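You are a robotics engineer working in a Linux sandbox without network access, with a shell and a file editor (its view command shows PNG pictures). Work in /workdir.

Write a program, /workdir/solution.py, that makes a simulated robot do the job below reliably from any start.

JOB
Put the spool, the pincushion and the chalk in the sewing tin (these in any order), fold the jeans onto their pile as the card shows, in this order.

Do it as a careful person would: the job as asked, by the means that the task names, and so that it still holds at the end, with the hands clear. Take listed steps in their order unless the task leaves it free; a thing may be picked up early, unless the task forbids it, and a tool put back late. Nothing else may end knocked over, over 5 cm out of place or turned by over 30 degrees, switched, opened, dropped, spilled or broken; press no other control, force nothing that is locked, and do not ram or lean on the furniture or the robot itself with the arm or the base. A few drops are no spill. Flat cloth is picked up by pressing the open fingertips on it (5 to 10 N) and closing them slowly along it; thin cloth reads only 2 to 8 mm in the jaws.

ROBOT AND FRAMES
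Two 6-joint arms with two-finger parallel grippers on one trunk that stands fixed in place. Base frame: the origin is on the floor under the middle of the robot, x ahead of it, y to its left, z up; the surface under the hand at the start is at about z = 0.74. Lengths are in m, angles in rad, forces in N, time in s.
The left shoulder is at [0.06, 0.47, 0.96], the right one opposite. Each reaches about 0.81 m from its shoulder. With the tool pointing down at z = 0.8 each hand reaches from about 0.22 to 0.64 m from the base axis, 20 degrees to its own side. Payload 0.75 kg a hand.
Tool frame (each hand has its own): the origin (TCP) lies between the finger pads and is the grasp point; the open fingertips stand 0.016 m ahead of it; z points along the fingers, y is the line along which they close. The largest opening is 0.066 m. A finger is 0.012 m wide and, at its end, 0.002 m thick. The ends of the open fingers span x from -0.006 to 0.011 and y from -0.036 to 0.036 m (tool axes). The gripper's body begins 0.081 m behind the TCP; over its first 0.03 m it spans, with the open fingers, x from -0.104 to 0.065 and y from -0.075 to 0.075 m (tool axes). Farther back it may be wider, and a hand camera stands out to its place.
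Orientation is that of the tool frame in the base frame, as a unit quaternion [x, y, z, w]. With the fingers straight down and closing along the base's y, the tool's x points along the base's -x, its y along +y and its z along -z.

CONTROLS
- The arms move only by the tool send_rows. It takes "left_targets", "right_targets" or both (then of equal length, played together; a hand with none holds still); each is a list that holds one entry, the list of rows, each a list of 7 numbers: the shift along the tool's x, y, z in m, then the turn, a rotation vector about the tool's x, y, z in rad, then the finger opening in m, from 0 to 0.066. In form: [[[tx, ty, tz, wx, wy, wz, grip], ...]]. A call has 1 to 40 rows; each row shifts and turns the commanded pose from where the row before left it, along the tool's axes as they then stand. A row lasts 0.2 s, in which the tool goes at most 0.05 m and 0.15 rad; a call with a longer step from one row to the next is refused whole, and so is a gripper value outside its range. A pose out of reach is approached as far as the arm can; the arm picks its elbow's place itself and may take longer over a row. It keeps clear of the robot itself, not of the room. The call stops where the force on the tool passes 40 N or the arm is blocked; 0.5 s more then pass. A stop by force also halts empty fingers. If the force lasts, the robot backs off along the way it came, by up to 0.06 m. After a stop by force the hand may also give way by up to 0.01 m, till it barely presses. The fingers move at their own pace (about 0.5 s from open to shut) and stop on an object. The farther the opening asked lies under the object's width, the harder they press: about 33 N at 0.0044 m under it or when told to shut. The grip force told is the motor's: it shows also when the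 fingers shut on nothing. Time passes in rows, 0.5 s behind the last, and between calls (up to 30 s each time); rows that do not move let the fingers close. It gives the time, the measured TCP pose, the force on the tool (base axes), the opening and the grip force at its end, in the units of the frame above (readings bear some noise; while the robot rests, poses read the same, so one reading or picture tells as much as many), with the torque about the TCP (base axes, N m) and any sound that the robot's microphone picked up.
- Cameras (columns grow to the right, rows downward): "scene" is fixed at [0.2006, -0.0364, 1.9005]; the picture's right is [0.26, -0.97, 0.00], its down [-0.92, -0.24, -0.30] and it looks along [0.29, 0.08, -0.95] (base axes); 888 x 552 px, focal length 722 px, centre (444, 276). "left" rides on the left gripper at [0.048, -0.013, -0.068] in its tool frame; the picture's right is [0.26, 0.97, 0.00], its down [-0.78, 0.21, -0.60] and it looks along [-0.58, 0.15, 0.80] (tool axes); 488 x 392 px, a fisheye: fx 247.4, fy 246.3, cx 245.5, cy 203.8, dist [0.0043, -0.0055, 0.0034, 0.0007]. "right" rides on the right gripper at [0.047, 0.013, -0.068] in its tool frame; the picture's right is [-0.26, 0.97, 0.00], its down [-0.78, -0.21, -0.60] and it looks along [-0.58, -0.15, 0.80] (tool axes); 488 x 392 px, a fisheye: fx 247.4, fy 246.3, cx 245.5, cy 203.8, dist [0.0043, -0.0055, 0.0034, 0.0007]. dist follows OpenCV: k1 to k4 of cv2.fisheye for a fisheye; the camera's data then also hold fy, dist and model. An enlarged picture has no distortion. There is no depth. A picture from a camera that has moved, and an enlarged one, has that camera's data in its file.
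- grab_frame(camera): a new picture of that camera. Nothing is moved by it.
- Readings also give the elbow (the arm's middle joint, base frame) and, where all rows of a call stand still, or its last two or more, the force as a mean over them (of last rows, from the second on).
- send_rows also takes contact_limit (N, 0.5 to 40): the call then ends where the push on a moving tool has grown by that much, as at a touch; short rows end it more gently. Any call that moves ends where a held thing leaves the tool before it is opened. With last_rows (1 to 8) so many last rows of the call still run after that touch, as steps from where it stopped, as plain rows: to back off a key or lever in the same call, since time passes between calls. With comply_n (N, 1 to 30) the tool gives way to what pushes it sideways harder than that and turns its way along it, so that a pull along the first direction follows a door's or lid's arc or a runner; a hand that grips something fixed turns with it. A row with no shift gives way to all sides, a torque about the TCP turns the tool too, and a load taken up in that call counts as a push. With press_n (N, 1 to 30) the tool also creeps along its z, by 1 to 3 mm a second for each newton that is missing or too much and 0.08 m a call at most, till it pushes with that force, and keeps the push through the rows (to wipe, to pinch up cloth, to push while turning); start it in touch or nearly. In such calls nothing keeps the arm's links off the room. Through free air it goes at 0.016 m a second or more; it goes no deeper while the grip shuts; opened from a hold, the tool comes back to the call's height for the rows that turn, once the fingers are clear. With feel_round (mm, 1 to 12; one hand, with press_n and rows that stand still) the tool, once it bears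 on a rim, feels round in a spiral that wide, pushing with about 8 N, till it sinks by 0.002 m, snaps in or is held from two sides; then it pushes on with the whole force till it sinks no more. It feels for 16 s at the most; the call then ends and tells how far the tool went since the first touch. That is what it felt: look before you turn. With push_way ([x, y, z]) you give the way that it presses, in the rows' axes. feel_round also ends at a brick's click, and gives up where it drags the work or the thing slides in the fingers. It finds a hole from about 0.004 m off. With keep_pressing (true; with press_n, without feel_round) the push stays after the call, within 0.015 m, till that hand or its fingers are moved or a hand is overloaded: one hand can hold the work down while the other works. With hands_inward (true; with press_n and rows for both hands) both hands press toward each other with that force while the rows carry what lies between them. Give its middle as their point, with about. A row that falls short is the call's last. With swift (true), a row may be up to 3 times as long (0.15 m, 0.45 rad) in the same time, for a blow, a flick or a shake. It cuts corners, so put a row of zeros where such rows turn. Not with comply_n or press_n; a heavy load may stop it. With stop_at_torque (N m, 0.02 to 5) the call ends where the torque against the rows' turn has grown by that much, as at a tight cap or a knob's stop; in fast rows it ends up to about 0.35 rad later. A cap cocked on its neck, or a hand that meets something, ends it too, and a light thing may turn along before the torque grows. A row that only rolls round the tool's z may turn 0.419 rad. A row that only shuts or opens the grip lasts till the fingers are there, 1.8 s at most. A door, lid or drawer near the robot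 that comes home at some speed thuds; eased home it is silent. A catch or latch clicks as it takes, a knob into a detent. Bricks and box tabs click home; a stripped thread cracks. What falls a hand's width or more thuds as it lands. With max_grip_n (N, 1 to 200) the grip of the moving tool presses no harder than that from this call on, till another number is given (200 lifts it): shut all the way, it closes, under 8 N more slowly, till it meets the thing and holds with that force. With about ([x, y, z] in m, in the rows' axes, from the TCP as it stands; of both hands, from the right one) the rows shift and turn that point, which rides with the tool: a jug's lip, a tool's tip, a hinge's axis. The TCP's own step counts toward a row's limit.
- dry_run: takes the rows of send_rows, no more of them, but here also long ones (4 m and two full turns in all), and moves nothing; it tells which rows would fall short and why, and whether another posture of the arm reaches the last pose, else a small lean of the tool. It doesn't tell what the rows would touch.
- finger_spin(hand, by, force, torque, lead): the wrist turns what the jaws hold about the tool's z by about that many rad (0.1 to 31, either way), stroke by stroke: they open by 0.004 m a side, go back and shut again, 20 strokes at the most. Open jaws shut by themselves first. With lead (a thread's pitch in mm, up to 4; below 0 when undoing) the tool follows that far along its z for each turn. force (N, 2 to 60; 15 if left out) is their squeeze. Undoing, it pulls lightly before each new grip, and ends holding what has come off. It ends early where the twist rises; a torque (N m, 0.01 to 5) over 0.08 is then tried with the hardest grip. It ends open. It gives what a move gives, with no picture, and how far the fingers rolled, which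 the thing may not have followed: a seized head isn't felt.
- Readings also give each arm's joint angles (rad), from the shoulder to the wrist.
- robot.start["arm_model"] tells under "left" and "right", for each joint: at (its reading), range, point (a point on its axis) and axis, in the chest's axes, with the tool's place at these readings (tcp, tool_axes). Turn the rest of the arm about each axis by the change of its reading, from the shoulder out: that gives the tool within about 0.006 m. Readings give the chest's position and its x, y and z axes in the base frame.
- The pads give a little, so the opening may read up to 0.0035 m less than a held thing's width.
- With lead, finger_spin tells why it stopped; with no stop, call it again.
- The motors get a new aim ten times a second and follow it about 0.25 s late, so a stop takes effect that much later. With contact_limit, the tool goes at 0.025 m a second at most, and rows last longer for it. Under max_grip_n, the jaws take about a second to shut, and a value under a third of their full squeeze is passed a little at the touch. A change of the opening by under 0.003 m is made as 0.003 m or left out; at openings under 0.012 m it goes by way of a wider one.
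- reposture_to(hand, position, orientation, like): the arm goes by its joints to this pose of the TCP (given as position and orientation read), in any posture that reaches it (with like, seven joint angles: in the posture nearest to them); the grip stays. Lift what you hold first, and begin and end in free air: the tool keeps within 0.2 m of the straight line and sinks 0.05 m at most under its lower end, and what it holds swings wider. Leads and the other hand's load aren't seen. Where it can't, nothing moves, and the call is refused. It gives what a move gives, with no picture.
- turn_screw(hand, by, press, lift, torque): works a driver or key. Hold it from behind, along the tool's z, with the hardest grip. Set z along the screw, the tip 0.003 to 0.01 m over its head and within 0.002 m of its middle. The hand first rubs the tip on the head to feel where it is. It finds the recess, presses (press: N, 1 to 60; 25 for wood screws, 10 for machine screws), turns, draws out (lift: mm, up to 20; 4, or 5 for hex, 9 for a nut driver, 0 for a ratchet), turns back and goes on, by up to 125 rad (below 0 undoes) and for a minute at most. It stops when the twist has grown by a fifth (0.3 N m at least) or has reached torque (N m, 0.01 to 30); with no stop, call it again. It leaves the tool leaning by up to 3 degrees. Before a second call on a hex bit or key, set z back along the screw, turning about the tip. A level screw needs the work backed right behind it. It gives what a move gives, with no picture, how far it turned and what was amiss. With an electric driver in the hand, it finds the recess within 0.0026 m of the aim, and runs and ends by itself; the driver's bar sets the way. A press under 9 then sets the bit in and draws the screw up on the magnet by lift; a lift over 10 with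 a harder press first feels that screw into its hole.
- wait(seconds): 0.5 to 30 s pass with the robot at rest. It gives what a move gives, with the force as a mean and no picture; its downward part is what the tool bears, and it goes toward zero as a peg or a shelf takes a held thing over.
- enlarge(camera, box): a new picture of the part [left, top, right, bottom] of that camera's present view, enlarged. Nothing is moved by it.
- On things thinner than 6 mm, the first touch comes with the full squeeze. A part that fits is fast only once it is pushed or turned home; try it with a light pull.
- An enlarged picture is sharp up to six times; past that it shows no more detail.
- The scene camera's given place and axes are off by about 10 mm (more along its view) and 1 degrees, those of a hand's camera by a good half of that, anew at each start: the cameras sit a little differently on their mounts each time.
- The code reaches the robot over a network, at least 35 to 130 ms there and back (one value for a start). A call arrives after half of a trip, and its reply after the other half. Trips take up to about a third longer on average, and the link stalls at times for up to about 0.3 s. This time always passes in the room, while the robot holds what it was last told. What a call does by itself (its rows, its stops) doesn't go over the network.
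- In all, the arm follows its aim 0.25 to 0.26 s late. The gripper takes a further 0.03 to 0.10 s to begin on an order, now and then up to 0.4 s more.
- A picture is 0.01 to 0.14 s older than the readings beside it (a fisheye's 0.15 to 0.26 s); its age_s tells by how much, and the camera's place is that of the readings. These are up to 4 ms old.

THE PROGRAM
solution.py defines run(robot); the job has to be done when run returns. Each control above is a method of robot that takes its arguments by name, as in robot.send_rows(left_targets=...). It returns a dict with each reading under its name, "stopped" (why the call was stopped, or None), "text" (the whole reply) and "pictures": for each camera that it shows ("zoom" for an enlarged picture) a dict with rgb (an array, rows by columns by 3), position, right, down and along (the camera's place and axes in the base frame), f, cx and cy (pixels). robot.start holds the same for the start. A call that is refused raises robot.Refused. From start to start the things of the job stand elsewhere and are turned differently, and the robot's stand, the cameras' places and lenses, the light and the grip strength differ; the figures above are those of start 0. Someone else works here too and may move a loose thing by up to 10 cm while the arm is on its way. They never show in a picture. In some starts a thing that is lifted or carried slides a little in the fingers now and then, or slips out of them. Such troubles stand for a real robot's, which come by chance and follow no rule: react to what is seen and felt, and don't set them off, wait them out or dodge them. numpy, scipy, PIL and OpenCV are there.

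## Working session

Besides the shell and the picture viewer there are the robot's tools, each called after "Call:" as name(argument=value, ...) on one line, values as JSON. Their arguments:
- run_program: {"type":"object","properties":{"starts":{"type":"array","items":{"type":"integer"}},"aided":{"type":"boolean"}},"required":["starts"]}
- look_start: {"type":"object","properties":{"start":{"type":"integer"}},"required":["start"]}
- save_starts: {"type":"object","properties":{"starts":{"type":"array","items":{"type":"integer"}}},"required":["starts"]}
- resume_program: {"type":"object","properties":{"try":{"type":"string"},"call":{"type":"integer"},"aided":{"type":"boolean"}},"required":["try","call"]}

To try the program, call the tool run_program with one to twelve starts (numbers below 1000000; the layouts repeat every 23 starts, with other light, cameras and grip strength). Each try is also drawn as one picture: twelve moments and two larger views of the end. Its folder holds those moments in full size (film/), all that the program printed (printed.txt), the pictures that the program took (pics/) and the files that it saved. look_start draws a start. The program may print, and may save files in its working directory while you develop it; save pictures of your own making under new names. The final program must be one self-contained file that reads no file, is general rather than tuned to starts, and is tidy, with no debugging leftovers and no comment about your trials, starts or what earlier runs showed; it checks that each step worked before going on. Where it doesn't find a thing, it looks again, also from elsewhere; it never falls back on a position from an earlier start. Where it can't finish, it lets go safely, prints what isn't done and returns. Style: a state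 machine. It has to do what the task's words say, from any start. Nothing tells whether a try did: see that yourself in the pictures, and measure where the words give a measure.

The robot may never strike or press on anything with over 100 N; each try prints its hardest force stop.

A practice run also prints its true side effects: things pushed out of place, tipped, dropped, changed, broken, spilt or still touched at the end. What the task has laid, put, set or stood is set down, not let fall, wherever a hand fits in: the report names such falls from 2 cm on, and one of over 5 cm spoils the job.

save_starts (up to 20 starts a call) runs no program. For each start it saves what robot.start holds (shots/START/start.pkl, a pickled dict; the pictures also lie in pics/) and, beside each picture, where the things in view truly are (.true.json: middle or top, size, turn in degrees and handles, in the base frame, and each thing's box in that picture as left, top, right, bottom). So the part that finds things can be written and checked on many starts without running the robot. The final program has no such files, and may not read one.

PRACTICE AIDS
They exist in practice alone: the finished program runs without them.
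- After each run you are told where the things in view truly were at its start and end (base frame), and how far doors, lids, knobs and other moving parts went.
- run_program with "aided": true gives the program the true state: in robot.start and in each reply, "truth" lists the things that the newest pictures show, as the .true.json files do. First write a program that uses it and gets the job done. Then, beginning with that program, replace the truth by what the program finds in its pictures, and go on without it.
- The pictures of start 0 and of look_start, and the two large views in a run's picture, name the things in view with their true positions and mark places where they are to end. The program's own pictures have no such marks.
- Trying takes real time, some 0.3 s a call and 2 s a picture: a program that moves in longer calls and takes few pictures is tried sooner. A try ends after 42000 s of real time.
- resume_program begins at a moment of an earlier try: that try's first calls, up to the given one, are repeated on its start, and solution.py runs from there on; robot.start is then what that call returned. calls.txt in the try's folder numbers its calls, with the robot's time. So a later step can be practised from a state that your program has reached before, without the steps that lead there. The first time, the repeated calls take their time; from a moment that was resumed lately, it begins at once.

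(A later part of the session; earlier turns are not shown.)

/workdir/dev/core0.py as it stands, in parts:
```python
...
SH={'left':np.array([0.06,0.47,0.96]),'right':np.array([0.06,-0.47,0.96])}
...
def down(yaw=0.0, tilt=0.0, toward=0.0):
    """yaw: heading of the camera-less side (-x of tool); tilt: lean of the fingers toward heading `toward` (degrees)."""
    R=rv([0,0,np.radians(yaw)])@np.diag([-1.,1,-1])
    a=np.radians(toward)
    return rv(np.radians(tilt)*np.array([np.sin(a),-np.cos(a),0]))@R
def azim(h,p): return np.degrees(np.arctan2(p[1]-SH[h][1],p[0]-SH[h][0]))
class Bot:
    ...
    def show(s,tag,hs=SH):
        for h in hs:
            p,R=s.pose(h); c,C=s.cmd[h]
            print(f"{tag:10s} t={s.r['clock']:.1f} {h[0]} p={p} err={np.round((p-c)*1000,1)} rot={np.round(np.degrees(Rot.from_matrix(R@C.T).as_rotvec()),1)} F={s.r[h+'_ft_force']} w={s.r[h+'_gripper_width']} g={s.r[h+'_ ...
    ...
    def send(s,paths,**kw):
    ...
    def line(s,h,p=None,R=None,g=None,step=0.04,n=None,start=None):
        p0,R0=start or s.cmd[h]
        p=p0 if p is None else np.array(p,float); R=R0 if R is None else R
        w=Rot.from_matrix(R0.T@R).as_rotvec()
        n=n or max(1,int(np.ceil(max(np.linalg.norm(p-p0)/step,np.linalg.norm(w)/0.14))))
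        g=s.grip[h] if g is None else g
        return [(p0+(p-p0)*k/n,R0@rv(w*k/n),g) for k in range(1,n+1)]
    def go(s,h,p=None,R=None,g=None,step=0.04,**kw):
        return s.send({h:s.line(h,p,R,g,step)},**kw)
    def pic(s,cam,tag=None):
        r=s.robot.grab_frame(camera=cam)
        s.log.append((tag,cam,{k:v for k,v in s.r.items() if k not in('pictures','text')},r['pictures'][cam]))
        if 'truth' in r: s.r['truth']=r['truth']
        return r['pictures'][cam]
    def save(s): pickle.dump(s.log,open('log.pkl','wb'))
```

Call:
run_program(starts=[0], aided=true)

```text
start 0: the program ran to its end; ended at 25 s after 22 calls; force stops 0; side effects: kid jeans is still touched; picture: runs/004_start0/film.png
truly, at the start (base frame, m): spool middle [0.655, 0.392, 0.76], turned 26.0 degrees; sewing tin top [0.43, 0.42, 0.744], turned -90.0 degrees; pincushion middle [0.732, -0.372, 0.757], turned -79.0 degrees; chalk middle [0.565, 0.421, 0.75], turned -58.0 degrees; blue jeans middle [0.47, -0.003, 0.744], its own corners (two of the hem, then the upper outer ends) [[0.282, -0.323, 0.749], [0.658, -0.323, 0.749], [0.597, 0.321, 0.748], [0.346, 0.321, 0.751]], the middle of its top edge [0.47, 0.322, 0.742], 100% lying open; sewing tin middle [0.43, 0.42, 0.757], turned -90.0 degrees; folded jeans middle [0.407, -0.48, 0.779], turned -98.0 degrees; folded jeans middle [0.404, -0.476, 0.753], turned -100.0 degrees
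truly, at the end (base frame, m): sewing tin top [0.43, 0.42, 0.744], turned -90.0 degrees; chalk middle [0.565, 0.421, 0.75], turned -58.0 degrees; blue jeans middle [0.472, 0.014, 0.749], its own corners (two of the hem, then the upper outer ends) [[0.282, -0.313, 0.749], [0.663, -0.29, 0.749], [0.578, 0.298, 0.802], [0.359, 0.329, 0.751]], the middle of its top edge [0.481, 0.327, 0.754], 97% lying open; sewing tin middle [0.43, 0.42, 0.757], turned -90.0 degrees; folded jeans middle [0.407, -0.48, 0.779], turned -98.0 degrees; folded jeans middle [0.404, -0.476, 0.753], turned -100.0 degrees; folding card middle [0.823, -0.069, 0.873], turned -86.0 degrees
25, 0.939, 0.0, 1.086, -0.002, 1.117, 0.328]
left_elbow: [0.32
zero       t=10.3 l p=[0.5783 0.2954 0.7584] err=[0.  0.  0.2] rot=[0.1 0.  0. ] F=[-4.5, 1.6, 0.6] w=0.0661 g=0.0 
touch      t=13.1 r p=[ 0.6232 -0.3113  0.7634] err=[-11.8 -16.3  23.4] rot=[-0.6  0.3  0.1] F=[13.0, 3.2, -3.4] w=0.0661 g=0.0 stopped in row 11 (right hand): the force on the tool changed by as much as was asked; the commanded pose now lies on the row's line, as far along as the tool got
clock: 13.1
left_position: [0.5785, 0.2954, 0.7587]
left_orientation: [-0.002, 1.0, 0.001, 0.001]
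left_ft_force: [-3.6, 1.4, -0.4]
left_wrist_torque: [-0.19, -0.18, 0.06]
left_gripper_width: 0.0661
left_grip_force: 0.1
left_joint angles: [0.325, 0.937, 0.0, 1.084, -0.002, 1.119, 0.328]
left_elbow: [
zero       t=14.3 r p=[ 0.6219 -0.3118  0.7666] err=[-1.3 -0.5  3.2] rot=[-0.2  0.7 -0. ] F=[-7.6, -2.6, -0.7] w=0.0661 g=0.0 
75.3103506565094
pinch      t=19.1 l p=[0.5822 0.2864 0.7583] err=[ 3.9 -9.   0.1] rot=[-0.7 -1.3 -0.3] F=[-6.5, 1.1, 8.8] w=0.0084 g=32.7 
clock: 19.1
left_position: [0.5822, 0.2864, 0.7583]
left_orientation: [0.001, 1.0, -0.006, 0.012]
left_ft_force: [-6.5, 1.1, 8.8]
left_mean force: [-5.38, 0.74, 8.25]
left_wrist_torque: [-0.22, -0.14,
pinch      t=23.0 r p=[ 0.6252 -0.3049  0.7594] err=[ 2.   6.4 -4. ] rot=[ 0.3 -0.7  0.3] F=[-11.2, -1.5, 7.2] w=0.0 g=25.7 
clock: 23.0
left_position: [0.5823, 0.2866, 0.7583]
left_orientation: [0.002, 1.0, -0.005, 0.012]
left_ft_force: [-5.3, 0.2, 7.5]
left_mean force: [-5.69, 0.54, 8.69]
left_wrist_torque: [-0.17, -0.11,
193.92526388168335
   jeans {'centre': [0.475, 0.009, 0.744], 'corners': [[0.283, -0.313, 0.749], [0.659, -0.306, 0.748], [0.611, 0.286, 0.747], [0.36, 0.329, 0.751]], 'top_z': 0.766, 'own_corners': [[0.283, -0.313, 0.749], [0.659, -0.306, 0.748], [0.6, 0.291, 0.745], [0.36, 0.329, 0.751]], 'lies_open': 0.99, 'neck': [0.485, 0.323, 0.742]}
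lift       t=24.9 l p=[0.56   0.2929 0.8157] err=[ -2.2   6.5 -22.6] rot=[0.9 1.8 0.2] F=[11.4, -4.6, -3.8] w=0.008 g=32.3 
lift       t=24.9 r p=[ 0.6044 -0.3125  0.8186] err=[ -0.8  -7.6 -20.8] rot=[-0.6  1.5 -0.6] F=[14.6, 4.7, -3.0] w=0.0 g=25.8 
   jeans {'centre': [0.472, 0.014, 0.749], 'corners': [[0.282, -0.313, 0.749], [0.663, -0.29, 0.749], [0.589, 0.288, 0.8], [0.359, 0.329, 0.751]], 'top_z': 0.823, 'own_corners': [[0.282, -0.313, 0.749], [0.663, -0.29, 0.749], [0.578, 0.298, 0.802], [0.359, 0.329, 0.751]], 'lies_open': 0.97, 'neck': [0.481, 0.327, 0.754]}
222.18042016029358
```

```bash
cd /workdir; head -24 runs/004_start0/printed.txt | cut -c1-260 | grep -v '^left_\|^clock'; ls runs/004_start0 runs/004_start0/pics | tr '\n' ' '; cat > tmp/tile.py <<'E'
import sys
from PIL import Image, ImageDraw
out=sys.argv[1]; cols=int(sys.argv[2]); w=int(sys.argv[3]); fs=sys.argv[4:]
ims=[Image.open(f).convert('RGB') for f in fs]
ims=[i.resize((w,int(i.height*w/i.width)),Image.LANCZOS) for i in ims]
rows=[ims[i:i+cols] for i in range(0,len(ims),cols)]
H=sum(max(i.height for i in r) for r in rows)
W=Image.new('RGB',(w*cols,H)); y=0;k=0
for r in rows:
    for j,i in enumerate(r):
        ImageDraw.Draw(i).text((3,3),fs[k].split('/')[-1],fill=(255,255,0)); k+=1
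        W.paste(i,(j*w,y))
    y+=max(i.height for i in r)
W.save(out)
E
P=runs/004_start0/pics; python3 tmp/tile.py tmp/t.png 4 440 $P/00[1245]*.png $(ls $P/*.png | tail -6 | grep -v scene) $(ls $P/*scene.png | tail -2)
```

```text
start      t=0.0 l p=[0.4143 0.3723 1.0011] err=[0. 0. 0.] rot=[0. 0. 0.] F=[-0.6, -1.0, -0.1] w=0.0661 g=0.1 
start      t=0.0 r p=[ 0.3817 -0.637   1.0341] err=[0. 0. 0.] rot=[0. 0. 0.] F=[-0.9, 0.2, 0.0] w=0.0661 g=0.0 
above      t=3.0 l p=[0.5745 0.297  0.8993] err=[-0.5  2.  -0.7] rot=[ 0.2  0.2 -0. ] F=[-11.4, 2.9, -1.0] w=0.0661 g=0.0 
above      t=3.0 r p=[ 0.6239 -0.3109  0.9052] err=[-11.1 -15.9   5.2] rot=[-0.6  0.5  0.1] F=[-5.3, -1.5, 0.9] w=0.0661 g=0.1 
2.2448925971984863
zero       t=3.9 l p=[0.5746 0.297  0.8994] err=[-0.4  2.  -0.6] rot=[ 0.2  0.2 -0. ] F=[-10.5, 3.1, -1.1] w=0.0661 g=0.0 
zero       t=3.9 r p=[ 0.6242 -0.3109  0.9056] err=[-10.8 -15.9   5.6] rot=[-0.6  0.3  0.1] F=[-4.8, -1.4, 0.1] w=0.0661 g=0.1 
zero       t=4.9 l p=[0.5747 0.2969 0.8994] err=[-0.3  1.9 -0.6] rot=[ 0.2  0.2 -0. ] F=[-9.8, 3.6, -0.7] w=0.0661 g=0.0 
zero       t=4.9 r p=[ 0.6242 -0.3109  0.9056] err=[-10.8 -15.9   5.6] rot=[-0.6  0.3  0.1] F=[-4.2, -1.9, -0.2] w=0.0661 g=0.1 
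hover      t=6.0 l p=[0.5771 0.2963 0.804 ] err=[2.1 1.3 4. ] rot=[ 0.1 -0.1 -0. ] F=[2.2, -0.5, 1.5] w=0.0661 g=0.1 
hover      t=6.0 r p=[ 0.6235 -0.3112  0.8057] err=[-11.5 -16.2   5.7] rot=[-0.6  0.3  0. ] F=[3.4, 1.1, 1.5] w=0.0661 g=0.1 
6.591023206710815
touch      t=9.2 l p=[0.5783 0.2954 0.7582] err=[ 3.3  0.4 18.2] rot=[-0.  -0.1  0.2] F=[-5.5, 2.0, 1.2] w=0.0661 g=0.2 stopped in row 13 (left hand): the force on the tool changed by as much as was asked; the commanded pose now lies on the row's line, as far 
zero       t=10.3 l p=[0.5783 0.2954 0.7584] err=[0.  0.  0.2] rot=[0.1 0.  0. ] F=[-4.5, 1.6, 0.6] w=0.0661 g=0.0 
touch      t=13.1 r p=[ 0.6232 -0.3113  0.7634] err=[-11.8 -16.3  23.4] rot=[-0.6  0.3  0.1] F=[13.0, 3.2, -3.4] w=0.0661 g=0.0 stopped in row 11 (right hand): the force on the tool changed by as much as was asked; the commanded pose now lies on the row's line
runs/004_start0: calls.txt film film.png log.pkl pics printed.txt solution.py  runs/004_start0/pics: 000_left.json 000_left.png 000_right.json 000_right.png 000_scene.json 000_scene.png 006_left.json 006_left.png 007_right.json 007_right.png 008_scene.json 008_scene.png 014_left.json 014_left.png 015_right.json 015_right.png 019_left.json 019_left.png 020_right.json 020_right.png 021_scene.json 021_scene.png 023_left.json 023_left.png 024_right.json 024_right.png 025_scene.json 025_scene.png Traceback (most recent call last):
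  File "/workdir/tmp/tile.py", line 4, in <module>
    ims=[Image.open(f).convert('RGB') for f in fs]
         ~~~~~~~~~~^^^
    fp = builtins.open(filename, "rb")
FileNotFoundError: [Errno 2] No such file or directory: 'runs/004_start0/pics/00[1245]*.png'
```

View /workdir/tmp/t.png

```text
The path /workdir/tmp/t.png does not exist. Please provide a valid path.
```

```bash
cd /workdir; P=runs/004_start0/pics; python3 tmp/tile.py tmp/t.png 4 440 $P/006_left.png $P/014_left.png $P/019_left.png $P/023_left.png $P/007_right.png $P/015_right.png $P/020_right.png $P/024_right.png $P/008_scene.png $P/021_scene.png $P/025_scene.png
```

```text
(no output)
```

View /workdir/tmp/t.png

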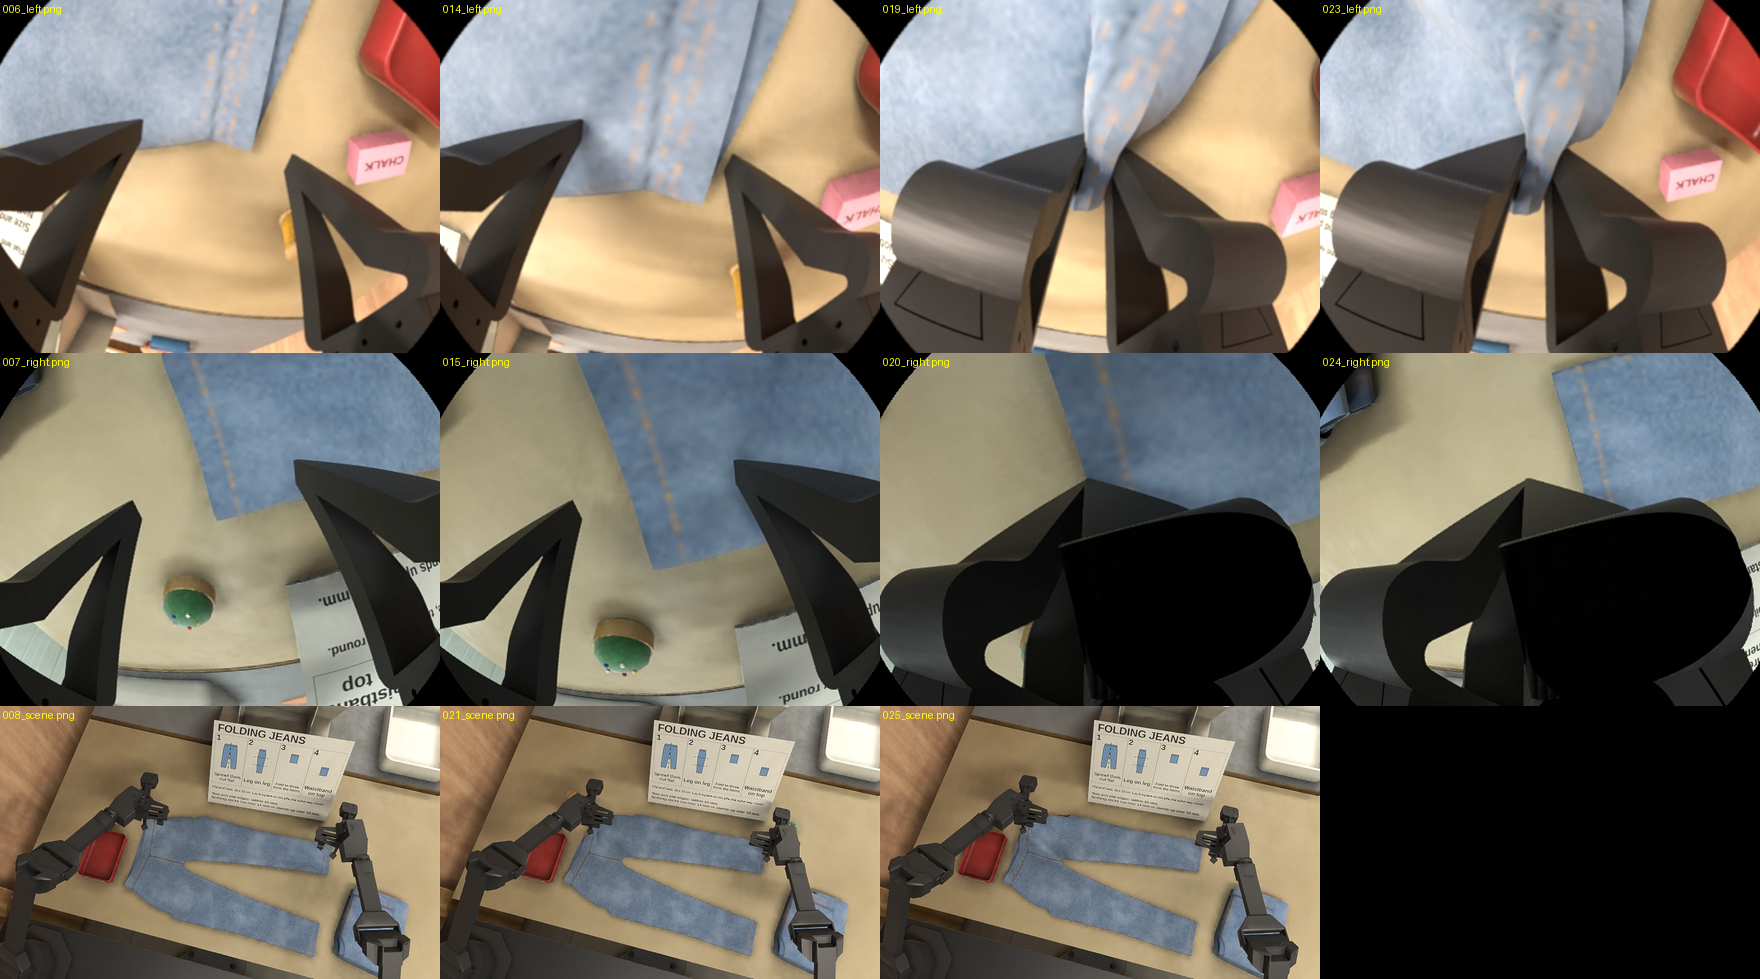

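```bash
cd /workdir; cat >> dev/core0.py <<'E'
MIR={'left':-1,'right':1}
def Ry(a): c,s=np.cos(a),np.sin(a); return np.array([[c,0,s],[0,1,0],[-s,0,c]])
def Rz(a): c,s=np.cos(a),np.sin(a); return np.array([[c,-s,0],[s,c,0],[0,0,1]])
def fk(h,a):
    R=Rz(a[0])@Ry(a[1]); p=SH[h]+R@[0.06,0,0.3]; R=R@Ry(a[2]); p=p+0.3*R[:,2]
    R=R@Rz(a[3])@Ry(a[4])@Rz(a[5]); return p+0.1997*R[:,2],R
def ik(h,p,R):
    w=np.array(p)-0.1997*R[:,2]-SH[h]; a0=np.arctan2(w[1],w[0]); r=np.hypot(w[0],w[1]); d=np.linalg.norm(w)
    L1,L2,o=np.hypot(.06,.3),.3,np.arctan2(.06,.3)
    c=(d*d-L1*L1-L2*L2)/(2*L1*L2)
    if abs(c)>1: return None
    e=np.arccos(c); a1=np.arctan2(r,w[2])-np.arctan2(L2*np.sin(e),L1+L2*c)-o; a2=e+o
    M=(Rz(a0)@Ry(a1+a2)).T@R
    return np.array([a0,a1,a2,np.arctan2(M[1,2],M[0,2]),np.arccos(np.clip(M[2,2],-1,1)),np.arctan2(M[2,1],-M[2,0])])
def ok(h,p,R):
    a=ik(h,p,R)
    return a is not None and a[1]<1.19 and 0.45<a[2]<2.9 and 0.25<a[4]<2.15 and abs(a[5])<2.95 and abs(a[3])<2.9
E
cat > dev/e2.py <<'E'
def run(robot):
    b=Bot(robot); t0=time.time(); rng=np.random.default_rng(int(abs(robot.start['left_position'][0])*1e4))
    park={'left':np.array([0.30,0.55,1.02]),'right':np.array([0.30,-0.62,1.02])}
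    b.send({h:b.line(h,park[h],down(0,0)) for h in SH}); b.show('park')
    b.pic('scene'); truth=b.r['truth']
    for h in SH:
        m=-MIR[h]; k=0
        while k<22:
            p=np.array([rng.uniform(0.27,0.5),m*rng.uniform(-0.05,0.4),rng.uniform(0.85,1.05)])
            if h=='right' and p[1]<-0.25 and p[2]<0.9: continue
            look=np.degrees(np.arctan2(-p[1]+m*0.05,0.55-p[0]))
            R=down(look+rng.uniform(-35,35),rng.uniform(-30,30),azim(h,p)+rng.uniform(-60,60))
            ax=R@[-0.58,0.15*m,0.8]; c=p+R@[0.048,0,-0.068]; hit=c+ax*(c[2]-0.745)/-ax[2]
            if ax[2]>-0.55 or abs(hit[0]-0.47)>0.13 or abs(hit[1])>0.25: continue
            path=b.line(h,p,R)
            if not all(ok(h,q,Q) for q,Q,g in path): continue
            b.send({h:path+path[-1:]*2}); b.show('p%d'%k,[h]); b.pic(h,b.cmd[h]); k+=1
            if b.r['stopped']: return
        b.go(h,park[h],down(0,0))
    print(t0,time.time()-t0)
    b.save()
E
cat dev/core0.py dev/e2.py > solution.py; python3 - <<'E'
exec(open('dev/core0.py').read())
for n in (0,3,8):
  s=pickle.load(open(f'shots/{n}/start.pkl','rb'))
  for h in SH:
    q=np.array(s[h+'_joint angles']); m=MIR[h]; a=q[[0,1,3,4,5,6]]*[m,1,1,m,1,m]
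    p,R=fk(h,a); print(p-s[h+'_position'], Rot.from_matrix(R.T@Rot.from_quat(s[h+'_orientation']).as_matrix()).as_rotvec(), ik(h,p,R)-a)
E
```

```text
[0.0002 0.0004 0.0002] [-0.0006 -0.0004 -0.0004] [ 0. -0.  0. -0. -0.  0.]
[0.0006 0.     0.0002] [ 0.0001 -0.0015 -0.    ] [ 0.  0.  0. -0. -0.  0.]
[0.0002 0.0003 0.0003] [-0.0013 -0.0017  0.0014] [ 0.  0.  0. -0. -0. -0.]
[0.0003 0.0008 0.0005] [0.0029 0.0002 0.0008] [ 0.  0.  0.  0. -0.  0.]
[-0.0005  0.0006  0.0002] [-0.0003 -0.0013  0.0016] [ 0. -0.  0. -0. -0.  0.]
[ 0.0005 -0.0002  0.0002] [ 0.0008 -0.0021  0.003 ] [-0. -0. -0. -0.  0. -0.]
```

Call:
run_program(starts=[0,1,3,8], aided=true)

```text
start 0: the program ran to its end; ended at 113 s after 92 calls; force stops 0; side effects: none; picture: runs/005_start0/film.png
truly, at the start (base frame, m): spool middle [0.655, 0.392, 0.76], turned 26.0 degrees; sewing tin top [0.43, 0.42, 0.744], turned -90.0 degrees; pincushion middle [0.732, -0.372, 0.757], turned -79.0 degrees; chalk middle [0.565, 0.421, 0.75], turned -58.0 degrees; blue jeans middle [0.47, -0.003, 0.744], its own corners (two of the hem, then the upper outer ends) [[0.282, -0.323, 0.749], [0.658, -0.323, 0.749], [0.597, 0.321, 0.748], [0.346, 0.321, 0.751]], the middle of its top edge [0.47, 0.322, 0.742], 100% lying open; sewing tin middle [0.43, 0.42, 0.757], turned -90.0 degrees; folded jeans middle [0.407, -0.48, 0.779], turned -98.0 degrees; folded jeans middle [0.404, -0.476, 0.753], turned -100.0 degrees
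truly, at the end (base frame, m): spool middle [0.655, 0.392, 0.76], turned 26.0 degrees; sewing tin top [0.43, 0.42, 0.744], turned -90.0 degrees; pincushion middle [0.732, -0.372, 0.757], turned -79.0 degrees; chalk middle [0.565, 0.421, 0.75], turned -58.0 degrees; blue jeans middle [0.47, -0.003, 0.744], its own corners (two of the hem, then the upper outer ends) [[0.282, -0.323, 0.749], [0.658, -0.323, 0.749], [0.597, 0.321, 0.748], [0.346, 0.321, 0.751]], the middle of its top edge [0.47, 0.322, 0.742], 100% lying open; folded jeans middle [0.407, -0.48, 0.779], turned -98.0 degrees; folded jeans middle [0.404, -0.476, 0.753], turned -100.0 degrees; sewing tin middle [0.43, 0.42, 0.757], turned -90.0 degrees
0.1 -0. ] F=[-10.7, -9.3, -0.6] w=0.0661 g=0.0 
p3         t=71.0 r p=[ 0.346  -0.059   0.8863] err=[  1.1  -3.8 -16.5] rot=[-2.2  0.5  0.1] F=[7.5, 11.3, -0.6] w=0.0661 g=0.1 
p4         t=73.0 r p=[ 0.4869 -0.1731  0.8565] err=[ 3.5 -3.7 -3.7] rot=[-0.7 -0.2 -0.5] F=[-12.2, -9.1, -0.1] w=0.0661 g=0.0 
p5         t=75.2 r p=[ 0.3433 -0.0529  0.9709] err=[ -1.   -1.4 -14.5] rot=[-2.1  0.8  0.2] F=[6.7, 11.5, 1.6] w=0.0661 g=0.1 
p6         t=77.2 r p=[ 0.4156 -0.1993  0.9162] err=[  0.7  -2.5 -11.2] rot=[-1.6  0.8 -0.5] F=[7.9, 6.4, -0.1] w=0.0661 g=0.0 
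p7         t=78.7 r p=[ 0.3206 -0.1642  0.9514] err=[ 2.3 -1.7 -3.6] rot=[-1.2 -0.3  0. ] F=[-6.6, -7.4, -1.1] w=0.0661 g=0.1 
p8         t=80.5 r p=[ 0.3257 -0.178   1.0211] err=[  1.8  -0.1 -11. ] rot=[-1.9  0.7  0.1] F=[-0.7, -1.0, -3.1] w=0.0661 g=0.0 
p9         t=82.5 r p=[ 0.3229 -0.1567  0.962 ] err=[ 1.8 -1.3 -8.8] rot=[-1.5  0.6  0.2] F=[6.0, 6.5, -0.3] w=0.0661 g=0.1 
p10        t=85.1 r p=[ 0.3499 -0.1439  0.9651] err=[ 1.1 -2.3 -5. ] rot=[-1.  -0.2 -0.5] F=[-5.1, -7.0, -1.9] w=0.0661 g=0.0 
p11        t=87.5 r p=[0.3174 0.0203 0.8469] err=[ 3.  -3.4 -9. ] rot=[-1.3 -0.3  0.2] F=[-7.9, -13.9, 0.1] w=0.0661 g=0.1 
p12        t=90.9 r p=[ 0.4764 -0.3627  1.012 ] err=[-0.9 -2.2 -5.5] rot=[-0.8  0.9 -0.3] F=[-5.7, -1.9, -4.3] w=0.0661 g=0.1 
p13        t=92.3 r p=[ 0.4074 -0.3634  1.0072] err=[ 2.2  1.3 -7.3] rot=[-0.8  0.7  0.2] F=[8.8, 2.6, 1.0] w=0.0661 g=0.1 
p14        t=94.5 r p=[ 0.379  -0.1343  1.0457] err=[-1.1  0.  -4.1] rot=[-1.2  0.3  0.4] F=[-7.9, -10.0, -5.0] w=0.0661 g=0.1 
p15        t=96.5 r p=[ 0.3642 -0.3143  1.0236] err=[ 2.3  0.9 -4.3] rot=[-1.4  0.3  0.1] F=[4.9, 4.3, 1.4] w=0.0661 g=0.1 
p16        t=98.4 r p=[ 0.4401 -0.1996  1.0379] err=[ 0.1 -0.1 -5. ] rot=[-0.9  0.1 -0.3] F=[-9.9, -9.8, -4.8] w=0.0661 g=0.0 
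p17        t=100.4 r p=[ 0.3226 -0.1401  1.037 ] err=[  2.6   1.5 -12.8] rot=[-2.2  0.5  0.1] F=[8.4, 11.1, 3.3] w=0.0661 g=0.0 
p18        t=102.4 r p=[ 0.3964 -0.2456  0.8972] err=[ 0.6 -3.4 -6.8] rot=[-1.3  0.7 -0.2] F=[5.9, 4.5, -0.8] w=0.0661 g=0.0 
p19        t=104.4 r p=[ 0.3197 -0.3417  1.0142] err=[ 0.1  0.9 -2.8] rot=[-0.7  0.1 -0. ] F=[4.9, 2.1, -0.2] w=0.0661 g=0.0 
p20        t=107.2 r p=[ 0.2987 -0.0678  0.916 ] err=[-0.1 -3.7 -7.6] rot=[-1.3 -0.1  0.1] F=[-4.8, -8.2, -1.1] w=0.0661 g=0.0 
p21        t=108.8 r p=[ 0.3391 -0.0135  0.888 ] err=[-0.2 -3.8 -9.5] rot=[-1.4 -0.2 -0. ] F=[-9.4, -12.0, -0.6] w=0.0661 g=0.1 
1798812771.1902654 114.97254228591919

start 1: the program ran to its end; ended at 116 s after 92 calls; force stops 0; side effects: none; picture: runs/005_start1/film.png
truly, at the start (base frame, m): spool middle [0.608, 0.542, 0.76], turned -22.0 degrees; sewing tin top [0.38, 0.42, 0.744], turned -90.0 degrees; pincushion middle [0.679, -0.387, 0.757], turned -131.0 degrees; chalk middle [0.628, 0.327, 0.75], turned -100.0 degrees; blue jeans middle [0.4, 0.003, 0.744], its own corners (two of the hem, then the upper outer ends) [[0.234, -0.328, 0.749], [0.609, -0.303, 0.749], [0.506, 0.335, 0.748], [0.255, 0.318, 0.751]], the middle of its top edge [0.379, 0.327, 0.742], 100% lying open; sewing tin middle [0.38, 0.42, 0.757], turned -90.0 degrees; folded jeans middle [0.418, -0.477, 0.779], turned -108.0 degrees; folded jeans middle [0.416, -0.472, 0.753], turned -111.0 degrees
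truly, at the end (base frame, m): spool middle [0.608, 0.542, 0.76], turned -22.0 degrees; sewing tin top [0.38, 0.42, 0.744], turned -90.0 degrees; pincushion middle [0.679, -0.387, 0.757], turned -131.0 degrees; chalk middle [0.628, 0.327, 0.75], turned -100.0 degrees; blue jeans middle [0.4, 0.003, 0.744], its own corners (two of the hem, then the upper outer ends) [[0.234, -0.328, 0.749], [0.609, -0.303, 0.749], [0.506, 0.335, 0.748], [0.255, 0.318, 0.751]], the middle of its top edge [0.379, 0.327, 0.742], 100% lying open; folded jeans middle [0.418, -0.477, 0.779], turned -108.0 degrees; sewing tin middle [0.38, 0.42, 0.757], turned -90.0 degrees; folded jeans middle [0.416, -0.472, 0.753], turned -111.0 degrees
-1.1 -1.4] rot=[-1.   0.1 -0.1] F=[6.9, 1.4, 0.5] w=0.0661 g=0.0 
p3         t=69.4 r p=[ 0.3384 -0.0811  0.9291] err=[ 2.4 -3.2 -5.8] rot=[-0.8 -0.2  0.2] F=[-7.1, -10.4, -1.9] w=0.0661 g=0.0 
p4         t=71.2 r p=[ 0.3407 -0.1442  0.8864] err=[  3.1  -3.1 -11.6] rot=[-2.1  0.5  0.1] F=[8.6, 6.8, -1.7] w=0.0661 g=0.0 
p5         t=74.2 r p=[ 0.3825 -0.1869  0.8613] err=[ 1.3 -3.7 -8.1] rot=[-1.3  0.4 -0.3] F=[4.7, 6.6, -2.1] w=0.0661 g=0.1 
p6         t=77.2 r p=[ 0.3898 -0.1298  1.0109] err=[-0.8 -1.  -3.8] rot=[-1.1 -0.2  0.4] F=[-6.0, -7.5, -2.0] w=0.0661 g=0.0 
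p7         t=79.0 r p=[ 0.4185 -0.0802  0.8717] err=[ 1.1 -4.6 -5.4] rot=[-1.1  0.3 -0.1] F=[-5.1, -7.2, 0.6] w=0.0661 g=0.1 
p8         t=82.4 r p=[ 0.3268 -0.3631  0.9104] err=[ 3.  -0.4 -2.4] rot=[-0.7 -0.3 -0.1] F=[5.5, 3.1, -1.5] w=0.0661 g=0.0 
p9         t=84.4 r p=[ 0.3371 -0.2905  0.9499] err=[ 0.8 -4.5 -0.8] rot=[-1.1 -0.4  0. ] F=[-6.0, -2.8, -1.0] w=0.0661 g=0.0 
p10        t=86.2 r p=[ 0.3422 -0.2382  0.921 ] err=[ 2.  -2.1  0.3] rot=[-0.5 -0.4 -0.2] F=[0.8, 0.8, 2.2] w=0.0661 g=0.1 
p11        t=88.0 r p=[ 0.3309 -0.1811  0.9239] err=[-0.1 -4.  -2.5] rot=[-1.2 -0.2 -0.2] F=[-4.9, -4.5, 0.0] w=0.0661 g=0.1 
p12        t=89.4 r p=[ 0.368  -0.1608  0.8839] err=[ 2.3 -2.7 -3.4] rot=[-0.9 -0.3  0.2] F=[-5.7, -5.4, 0.1] w=0.0661 g=0.1 
p13        t=91.2 r p=[ 0.3509 -0.2155  0.9401] err=[ 2.1 -0.4 -8.3] rot=[-1.7 -0.4 -0.2] F=[4.2, 5.6, -0.8] w=0.0661 g=0.0 
p14        t=93.5 r p=[ 0.3659 -0.2196  0.8492] err=[ 0.6 -2.3 -1.7] rot=[-1.3 -0.4  0.3] F=[-5.1, -3.4, 0.5] w=0.0661 g=0.0 
p15        t=95.8 r p=[ 0.437  -0.0422  0.9485] err=[ 2.1 -1.8 -6. ] rot=[-1.5 -0.3  0.1] F=[-8.9, -9.9, -2.3] w=0.0661 g=0.0 
p16        t=98.2 r p=[ 0.2926 -0.2518  0.9833] err=[ 3.2  0.3 -4.5] rot=[-1.1  0.1  0. ] F=[4.3, 4.0, 0.5] w=0.0661 g=0.0 
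p17        t=101.5 r p=[0.3972 0.0043 1.0157] err=[ 0.3 -2.7 -8.2] rot=[-1.  -0.3 -0. ] F=[-6.6, -9.6, -4.2] w=0.0661 g=0.0 
p18        t=105.3 r p=[ 0.3966 -0.2223  0.9696] err=[ 1.8  1.2 -8.6] rot=[-1.6  0.4 -0.2] F=[8.1, 6.1, 0.5] w=0.0661 g=0.0 
p19        t=107.9 r p=[ 0.3357 -0.0603  0.9961] err=[  3.1  -0.6 -13.8] rot=[-2.4  0.3  0.1] F=[6.0, 7.3, 1.6] w=0.0661 g=0.2 
p20        t=110.1 r p=[ 0.3699 -0.2386  0.8777] err=[ 2.  -2.4 -5.6] rot=[-1.4  0.6 -0.3] F=[4.3, 3.8, -1.9] w=0.0661 g=0.2 
p21        t=112.3 r p=[ 0.2927 -0.1023  1.036 ] err=[ 2.7 -0.9 -5.5] rot=[-1.3 -0.5 -0.2] F=[-5.8, -6.8, -3.8] w=0.0661 g=0.0 
1798812771.6834521 123.05016660690308

start 3: the program ran to its end; ended at 119 s after 92 calls; force stops 0; side effects: none; picture: runs/005_start3/film.png
truly, at the start (base frame, m): spool middle [0.697, 0.389, 0.76], turned -179.0 degrees; sewing tin top [0.43, 0.42, 0.744], turned -90.0 degrees; pincushion middle [0.632, -0.401, 0.757], turned -120.0 degrees; chalk middle [0.608, 0.535, 0.75], turned 17.0 degrees; blue jeans middle [0.47, -0.003, 0.744], its own corners (two of the hem, then the upper outer ends) [[0.282, -0.323, 0.749], [0.658, -0.323, 0.749], [0.597, 0.321, 0.748], [0.346, 0.321, 0.751]], the middle of its top edge [0.47, 0.322, 0.742], 100% lying open; sewing tin middle [0.43, 0.42, 0.757], turned -90.0 degrees
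truly, at the end (base frame, m): spool middle [0.697, 0.389, 0.76], turned -179.0 degrees; sewing tin top [0.43, 0.42, 0.744], turned -90.0 degrees; pincushion middle [0.632, -0.401, 0.757], turned -120.0 degrees; chalk middle [0.608, 0.535, 0.75], turned 17.0 degrees; blue jeans middle [0.47, -0.003, 0.744], its own corners (two of the hem, then the upper outer ends) [[0.282, -0.323, 0.749], [0.658, -0.323, 0.749], [0.597, 0.321, 0.748], [0.346, 0.321, 0.751]], the middle of its top edge [0.47, 0.322, 0.742], 100% lying open; folded jeans middle [0.412, -0.443, 0.779], turned -82.0 degrees; sewing tin middle [0.43, 0.42, 0.757], turned -90.0 degrees; folded jeans middle [0.401, -0.437, 0.753], turned -84.0 degrees
1.8 r p=[ 0.4937 -0.2192  0.9583] err=[  1.    0.2 -12.3] rot=[0.4 1.2 0.4] F=[8.8, 4.1, 1.8] w=0.066 g=0.1 
p3         t=74.1 r p=[ 0.4676 -0.3096  0.9523] err=[-1.9  1.7 -0.3] rot=[0.9 0.2 0.4] F=[-8.8, -3.1, -2.5] w=0.066 g=0.1 
p4         t=76.6 r p=[ 0.3159 -0.1361  0.8972] err=[-3.6  0.4  2.1] rot=[ 0.2 -0.1  0.5] F=[-4.9, -6.0, 0.1] w=0.066 g=0.0 
p5         t=79.3 r p=[ 0.4993 -0.104   0.8859] err=[ 0.6  2.5 -0.4] rot=[ 0.5 -0.1 -0.2] F=[-8.6, -6.9, -0.4] w=0.066 g=0.0 
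p6         t=81.2 r p=[ 0.459  -0.2546  0.9081] err=[ 0.2  3.  -9.1] rot=[0.1 1.  0.1] F=[8.7, 4.8, -1.0] w=0.066 g=0.0 
p7         t=83.7 r p=[ 0.4366 -0.1271  0.8543] err=[-2.2  1.   0.7] rot=[0.6 0.  0. ] F=[-7.5, -7.0, -0.3] w=0.066 g=0.0 
p8         t=86.3 r p=[ 0.4031 -0.1284  0.9537] err=[-0.3  0.7  2. ] rot=[ 0.6 -0.3 -0.2] F=[-9.0, -9.0, -2.6] w=0.066 g=0.0 
p9         t=88.4 r p=[ 0.3086 -0.298   0.9765] err=[-0.2  1.2 -1.5] rot=[0.5 0.4 0.3] F=[4.1, 3.4, 1.5] w=0.066 g=0.0 
p10        t=90.5 r p=[ 0.4152 -0.2359  0.9523] err=[-2.1 -0.3 -0.4] rot=[ 0.9  0.1 -0.5] F=[-6.1, -4.3, -2.6] w=0.066 g=0.1 
p11        t=94.4 r p=[ 0.3917 -0.0061  0.9772] err=[-0.8 -0.7  3. ] rot=[0.2 0.  0.1] F=[-9.1, -11.1, -4.2] w=0.066 g=0.1 
p12        t=96.1 r p=[0.3469 0.0048 0.8699] err=[-0.4  2.5  4.5] rot=[ 0.5 -0.1  0.1] F=[1.3, 2.8, 2.2] w=0.066 g=0.0 
p13        t=99.6 r p=[ 0.4771 -0.1805  0.9054] err=[0.4 3.4 1. ] rot=[ 0.5  0.2 -0.3] F=[-9.0, -4.3, -0.5] w=0.066 g=0.0 
p14        t=101.9 r p=[ 0.3554 -0.148   0.9333] err=[-1.8  2.7 -4.9] rot=[0.1 0.6 0.3] F=[5.6, 6.6, -0.5] w=0.066 g=0.1 
p15        t=103.9 r p=[ 0.3423 -0.3032  0.9125] err=[ 1.9  5.2 -1.4] rot=[ 0.7  0.4 -0. ] F=[7.0, 3.6, -2.2] w=0.066 g=0.0 
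p16        t=105.8 r p=[ 0.2827 -0.2212  0.995 ] err=[-0.7 -0.8 -1.8] rot=[-0.1  0.5 -0.3] F=[2.9, 3.8, -1.5] w=0.066 g=0.0 
p17        t=107.9 r p=[ 0.4417 -0.1213  0.958 ] err=[-3.5  2.6  2.1] rot=[ 0.4 -0.3 -0. ] F=[-10.0, -10.2, -2.6] w=0.066 g=0.1 
p18        t=109.8 r p=[ 0.4903 -0.2441  0.8727] err=[-1.2  4.4 -6.7] rot=[-0.   1.1 -0.2] F=[8.2, 4.7, -0.2] w=0.066 g=0.0 
p19        t=112.3 r p=[ 0.3572 -0.3966  1.037 ] err=[ 1.3  1.9 -3.1] rot=[0.9 0.1 0.1] F=[6.2, 1.7, 0.9] w=0.066 g=0.1 
p20        t=114.0 r p=[ 0.3623 -0.3809  0.9584] err=[1.1 1.4 3.7] rot=[ 1.  -0.3 -0.1] F=[0.6, -0.5, 2.9] w=0.066 g=0.1 
p21        t=116.0 r p=[ 0.471  -0.2651  1.0237] err=[-1.1 -0.6  1.1] rot=[ 0.6  0.1 -0.2] F=[-8.1, -4.6, -3.0] w=0.066 g=0.0 
1798812770.5391092 119.67642998695374

start 8: the program ran to its end; ended at 112 s after 92 calls; force stops 0; side effects: none; picture: runs/005_start8/film.png
truly, at the start (base frame, m): spool middle [0.601, 0.606, 0.76], turned 103.0 degrees; sewing tin top [0.38, 0.52, 0.744], turned -90.0 degrees; pincushion middle [0.585, -0.31, 0.757], turned -64.0 degrees; chalk middle [0.613, 0.358, 0.75], turned -7.0 degrees; blue jeans middle [0.42, 0.097, 0.744], its own corners (two of the hem, then the upper outer ends) [[0.232, -0.223, 0.749], [0.608, -0.223, 0.749], [0.548, 0.421, 0.748], [0.296, 0.421, 0.751]], the middle of its top edge [0.42, 0.422, 0.742], 100% lying open; folded jeans middle [0.388, -0.385, 0.779], turned -83.0 degrees; folded jeans middle [0.377, -0.378, 0.753], turned -85.0 degrees; sewing tin middle [0.38, 0.52, 0.757], turned -90.0 degrees
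truly, at the end (base frame, m): spool middle [0.601, 0.606, 0.76], turned 103.0 degrees; sewing tin top [0.38, 0.52, 0.744], turned -90.0 degrees; pincushion middle [0.585, -0.31, 0.757], turned -64.0 degrees; chalk middle [0.613, 0.358, 0.75], turned -7.0 degrees; blue jeans middle [0.42, 0.097, 0.744], its own corners (two of the hem, then the upper outer ends) [[0.232, -0.223, 0.749], [0.608, -0.223, 0.749], [0.548, 0.421, 0.748], [0.296, 0.421, 0.751]], the middle of its top edge [0.42, 0.422, 0.742], 100% lying open; sewing tin middle [0.38, 0.52, 0.757], turned -90.0 degrees; folded jeans middle [0.388, -0.385, 0.779], turned -83.0 degrees; folded jeans middle [0.377, -0.378, 0.753], turned -85.0 degrees
 0.9136] err=[ 1.7 -2.  -3.1] rot=[-0.3  0.1  0.2] F=[7.4, 1.6, -1.4] w=0.066 g=0.0 
p3         t=65.2 r p=[ 0.3125 -0.1844  0.9382] err=[ 1.1 -4.6 -3.6] rot=[-1.  -0.3  0.2] F=[-1.5, -3.3, 0.5] w=0.066 g=0.0 
p4         t=67.0 r p=[ 0.3744 -0.2852  0.9385] err=[-1.6 -1.3 -2.1] rot=[-0.5 -0.1 -0.3] F=[-2.2, -0.4, -1.6] w=0.066 g=0.0 
p5         t=69.0 r p=[ 0.4955 -0.1896  0.9665] err=[ 0.7 -2.6 -2.5] rot=[-0.9 -0.  -0.2] F=[-12.9, -7.4, -3.2] w=0.066 g=0.1 
p6         t=72.0 r p=[0.3325 0.0005 0.9508] err=[ -0.7  -2.8 -15.8] rot=[-1.9  0.2  0.7] F=[4.5, 6.5, -0.8] w=0.066 g=0.1 
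p7         t=73.9 r p=[ 0.4143 -0.0107  0.8708] err=[-0.7 -6.8 -5.5] rot=[-1.2  0.1  0.3] F=[-6.3, -5.7, 0.9] w=0.066 g=0.0 
p8         t=76.2 r p=[ 0.3353 -0.1963  0.8827] err=[-0.9  0.3 -6.1] rot=[-1.2  0.5  0.3] F=[7.9, 4.1, -2.1] w=0.066 g=0.0 
p9         t=78.4 r p=[ 0.3659 -0.0239  1.0348] err=[-2.1 -2.9 -5.2] rot=[-1.  -0.4  0.2] F=[-7.9, -10.5, -5.8] w=0.066 g=0.0 
p10        t=81.2 r p=[ 0.3344 -0.1511  0.9767] err=[-0.1  1.8 -8. ] rot=[-1.5  0.3  0.4] F=[3.2, 4.8, 0.4] w=0.066 g=0.1 
p11        t=83.0 r p=[ 0.3133 -0.2305  0.8577] err=[ 2.1 -1.4  2.7] rot=[-0.  -0.6  0.4] F=[0.6, 1.3, 2.9] w=0.066 g=0.1 
p12        t=86.1 r p=[ 0.3536 -0.0303  1.0019] err=[-0.5 -2.9 -4.9] rot=[-1.1 -0.5  0.6] F=[-6.3, -8.1, -2.7] w=0.066 g=0.2 
p13        t=87.9 r p=[ 0.2775 -0.0484  0.9004] err=[  1.   -3.5 -12.1] rot=[-2.   0.1  0.2] F=[3.7, 8.2, -0.6] w=0.066 g=0.1 
p14        t=90.7 r p=[ 0.4609 -0.1691  0.981 ] err=[ 1.2 -0.1 -0.6] rot=[-0.9 -0.3 -0. ] F=[-12.0, -9.2, -3.8] w=0.066 g=0.1 
p15        t=93.0 r p=[ 0.3704 -0.0711  0.8407] err=[-1.1 -3.3 -9.4] rot=[-1.5  0.2  0.6] F=[4.4, 5.7, 0.0] w=0.066 g=0.1 
p16        t=95.2 r p=[ 0.3532 -0.235   0.893 ] err=[ 0.4 -1.1 -4.2] rot=[-1.6  0.2  0.4] F=[6.0, 4.4, -1.0] w=0.066 g=0.1 
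p17        t=97.2 r p=[ 0.3629 -0.1498  0.9182] err=[ 0.3 -5.3 -2.9] rot=[-1.  -0.6  0.4] F=[-5.1, -6.3, -1.9] w=0.066 g=0.1 
p18        t=99.0 r p=[ 0.2817 -0.187   1.0328] err=[ 1.7 -2.6 -9.2] rot=[-1.9  0.3 -0. ] F=[1.3, 0.7, -4.1] w=0.066 g=0.0 
p19        t=101.5 r p=[ 0.3323 -0.031   0.8732] err=[ 1.3 -3.4 -0.1] rot=[-0.7 -0.5  0.5] F=[-0.2, -0.3, 2.8] w=0.066 g=0.0 
p20        t=105.1 r p=[ 0.3728 -0.2283  0.8821] err=[ 1.3 -0.8 -5.3] rot=[-1.2  0.2  0.4] F=[4.0, 5.2, -3.2] w=0.066 g=0.0 
p21        t=108.1 r p=[ 0.3796 -0.1329  0.8514] err=[ 0.1 -3.5 -2.1] rot=[-0.9 -0.5  0.7] F=[-7.4, -6.9, 0.3] w=0.066 g=0.1 
1798812771.462975 119.10846853256226
```

```bash
cd /workdir; fs=""; for s in 0 1 3 8; do L=($(ls runs/005_start$s/pics/*left.png)); R=($(ls runs/005_start$s/pics/*right.png)); fs="$fs ${L[3]} ${L[9]} ${R[4]} ${R[12]}"; done; python3 tmp/tile.py tmp/t.png 4 400 $fs
```

```text
(no output)
```

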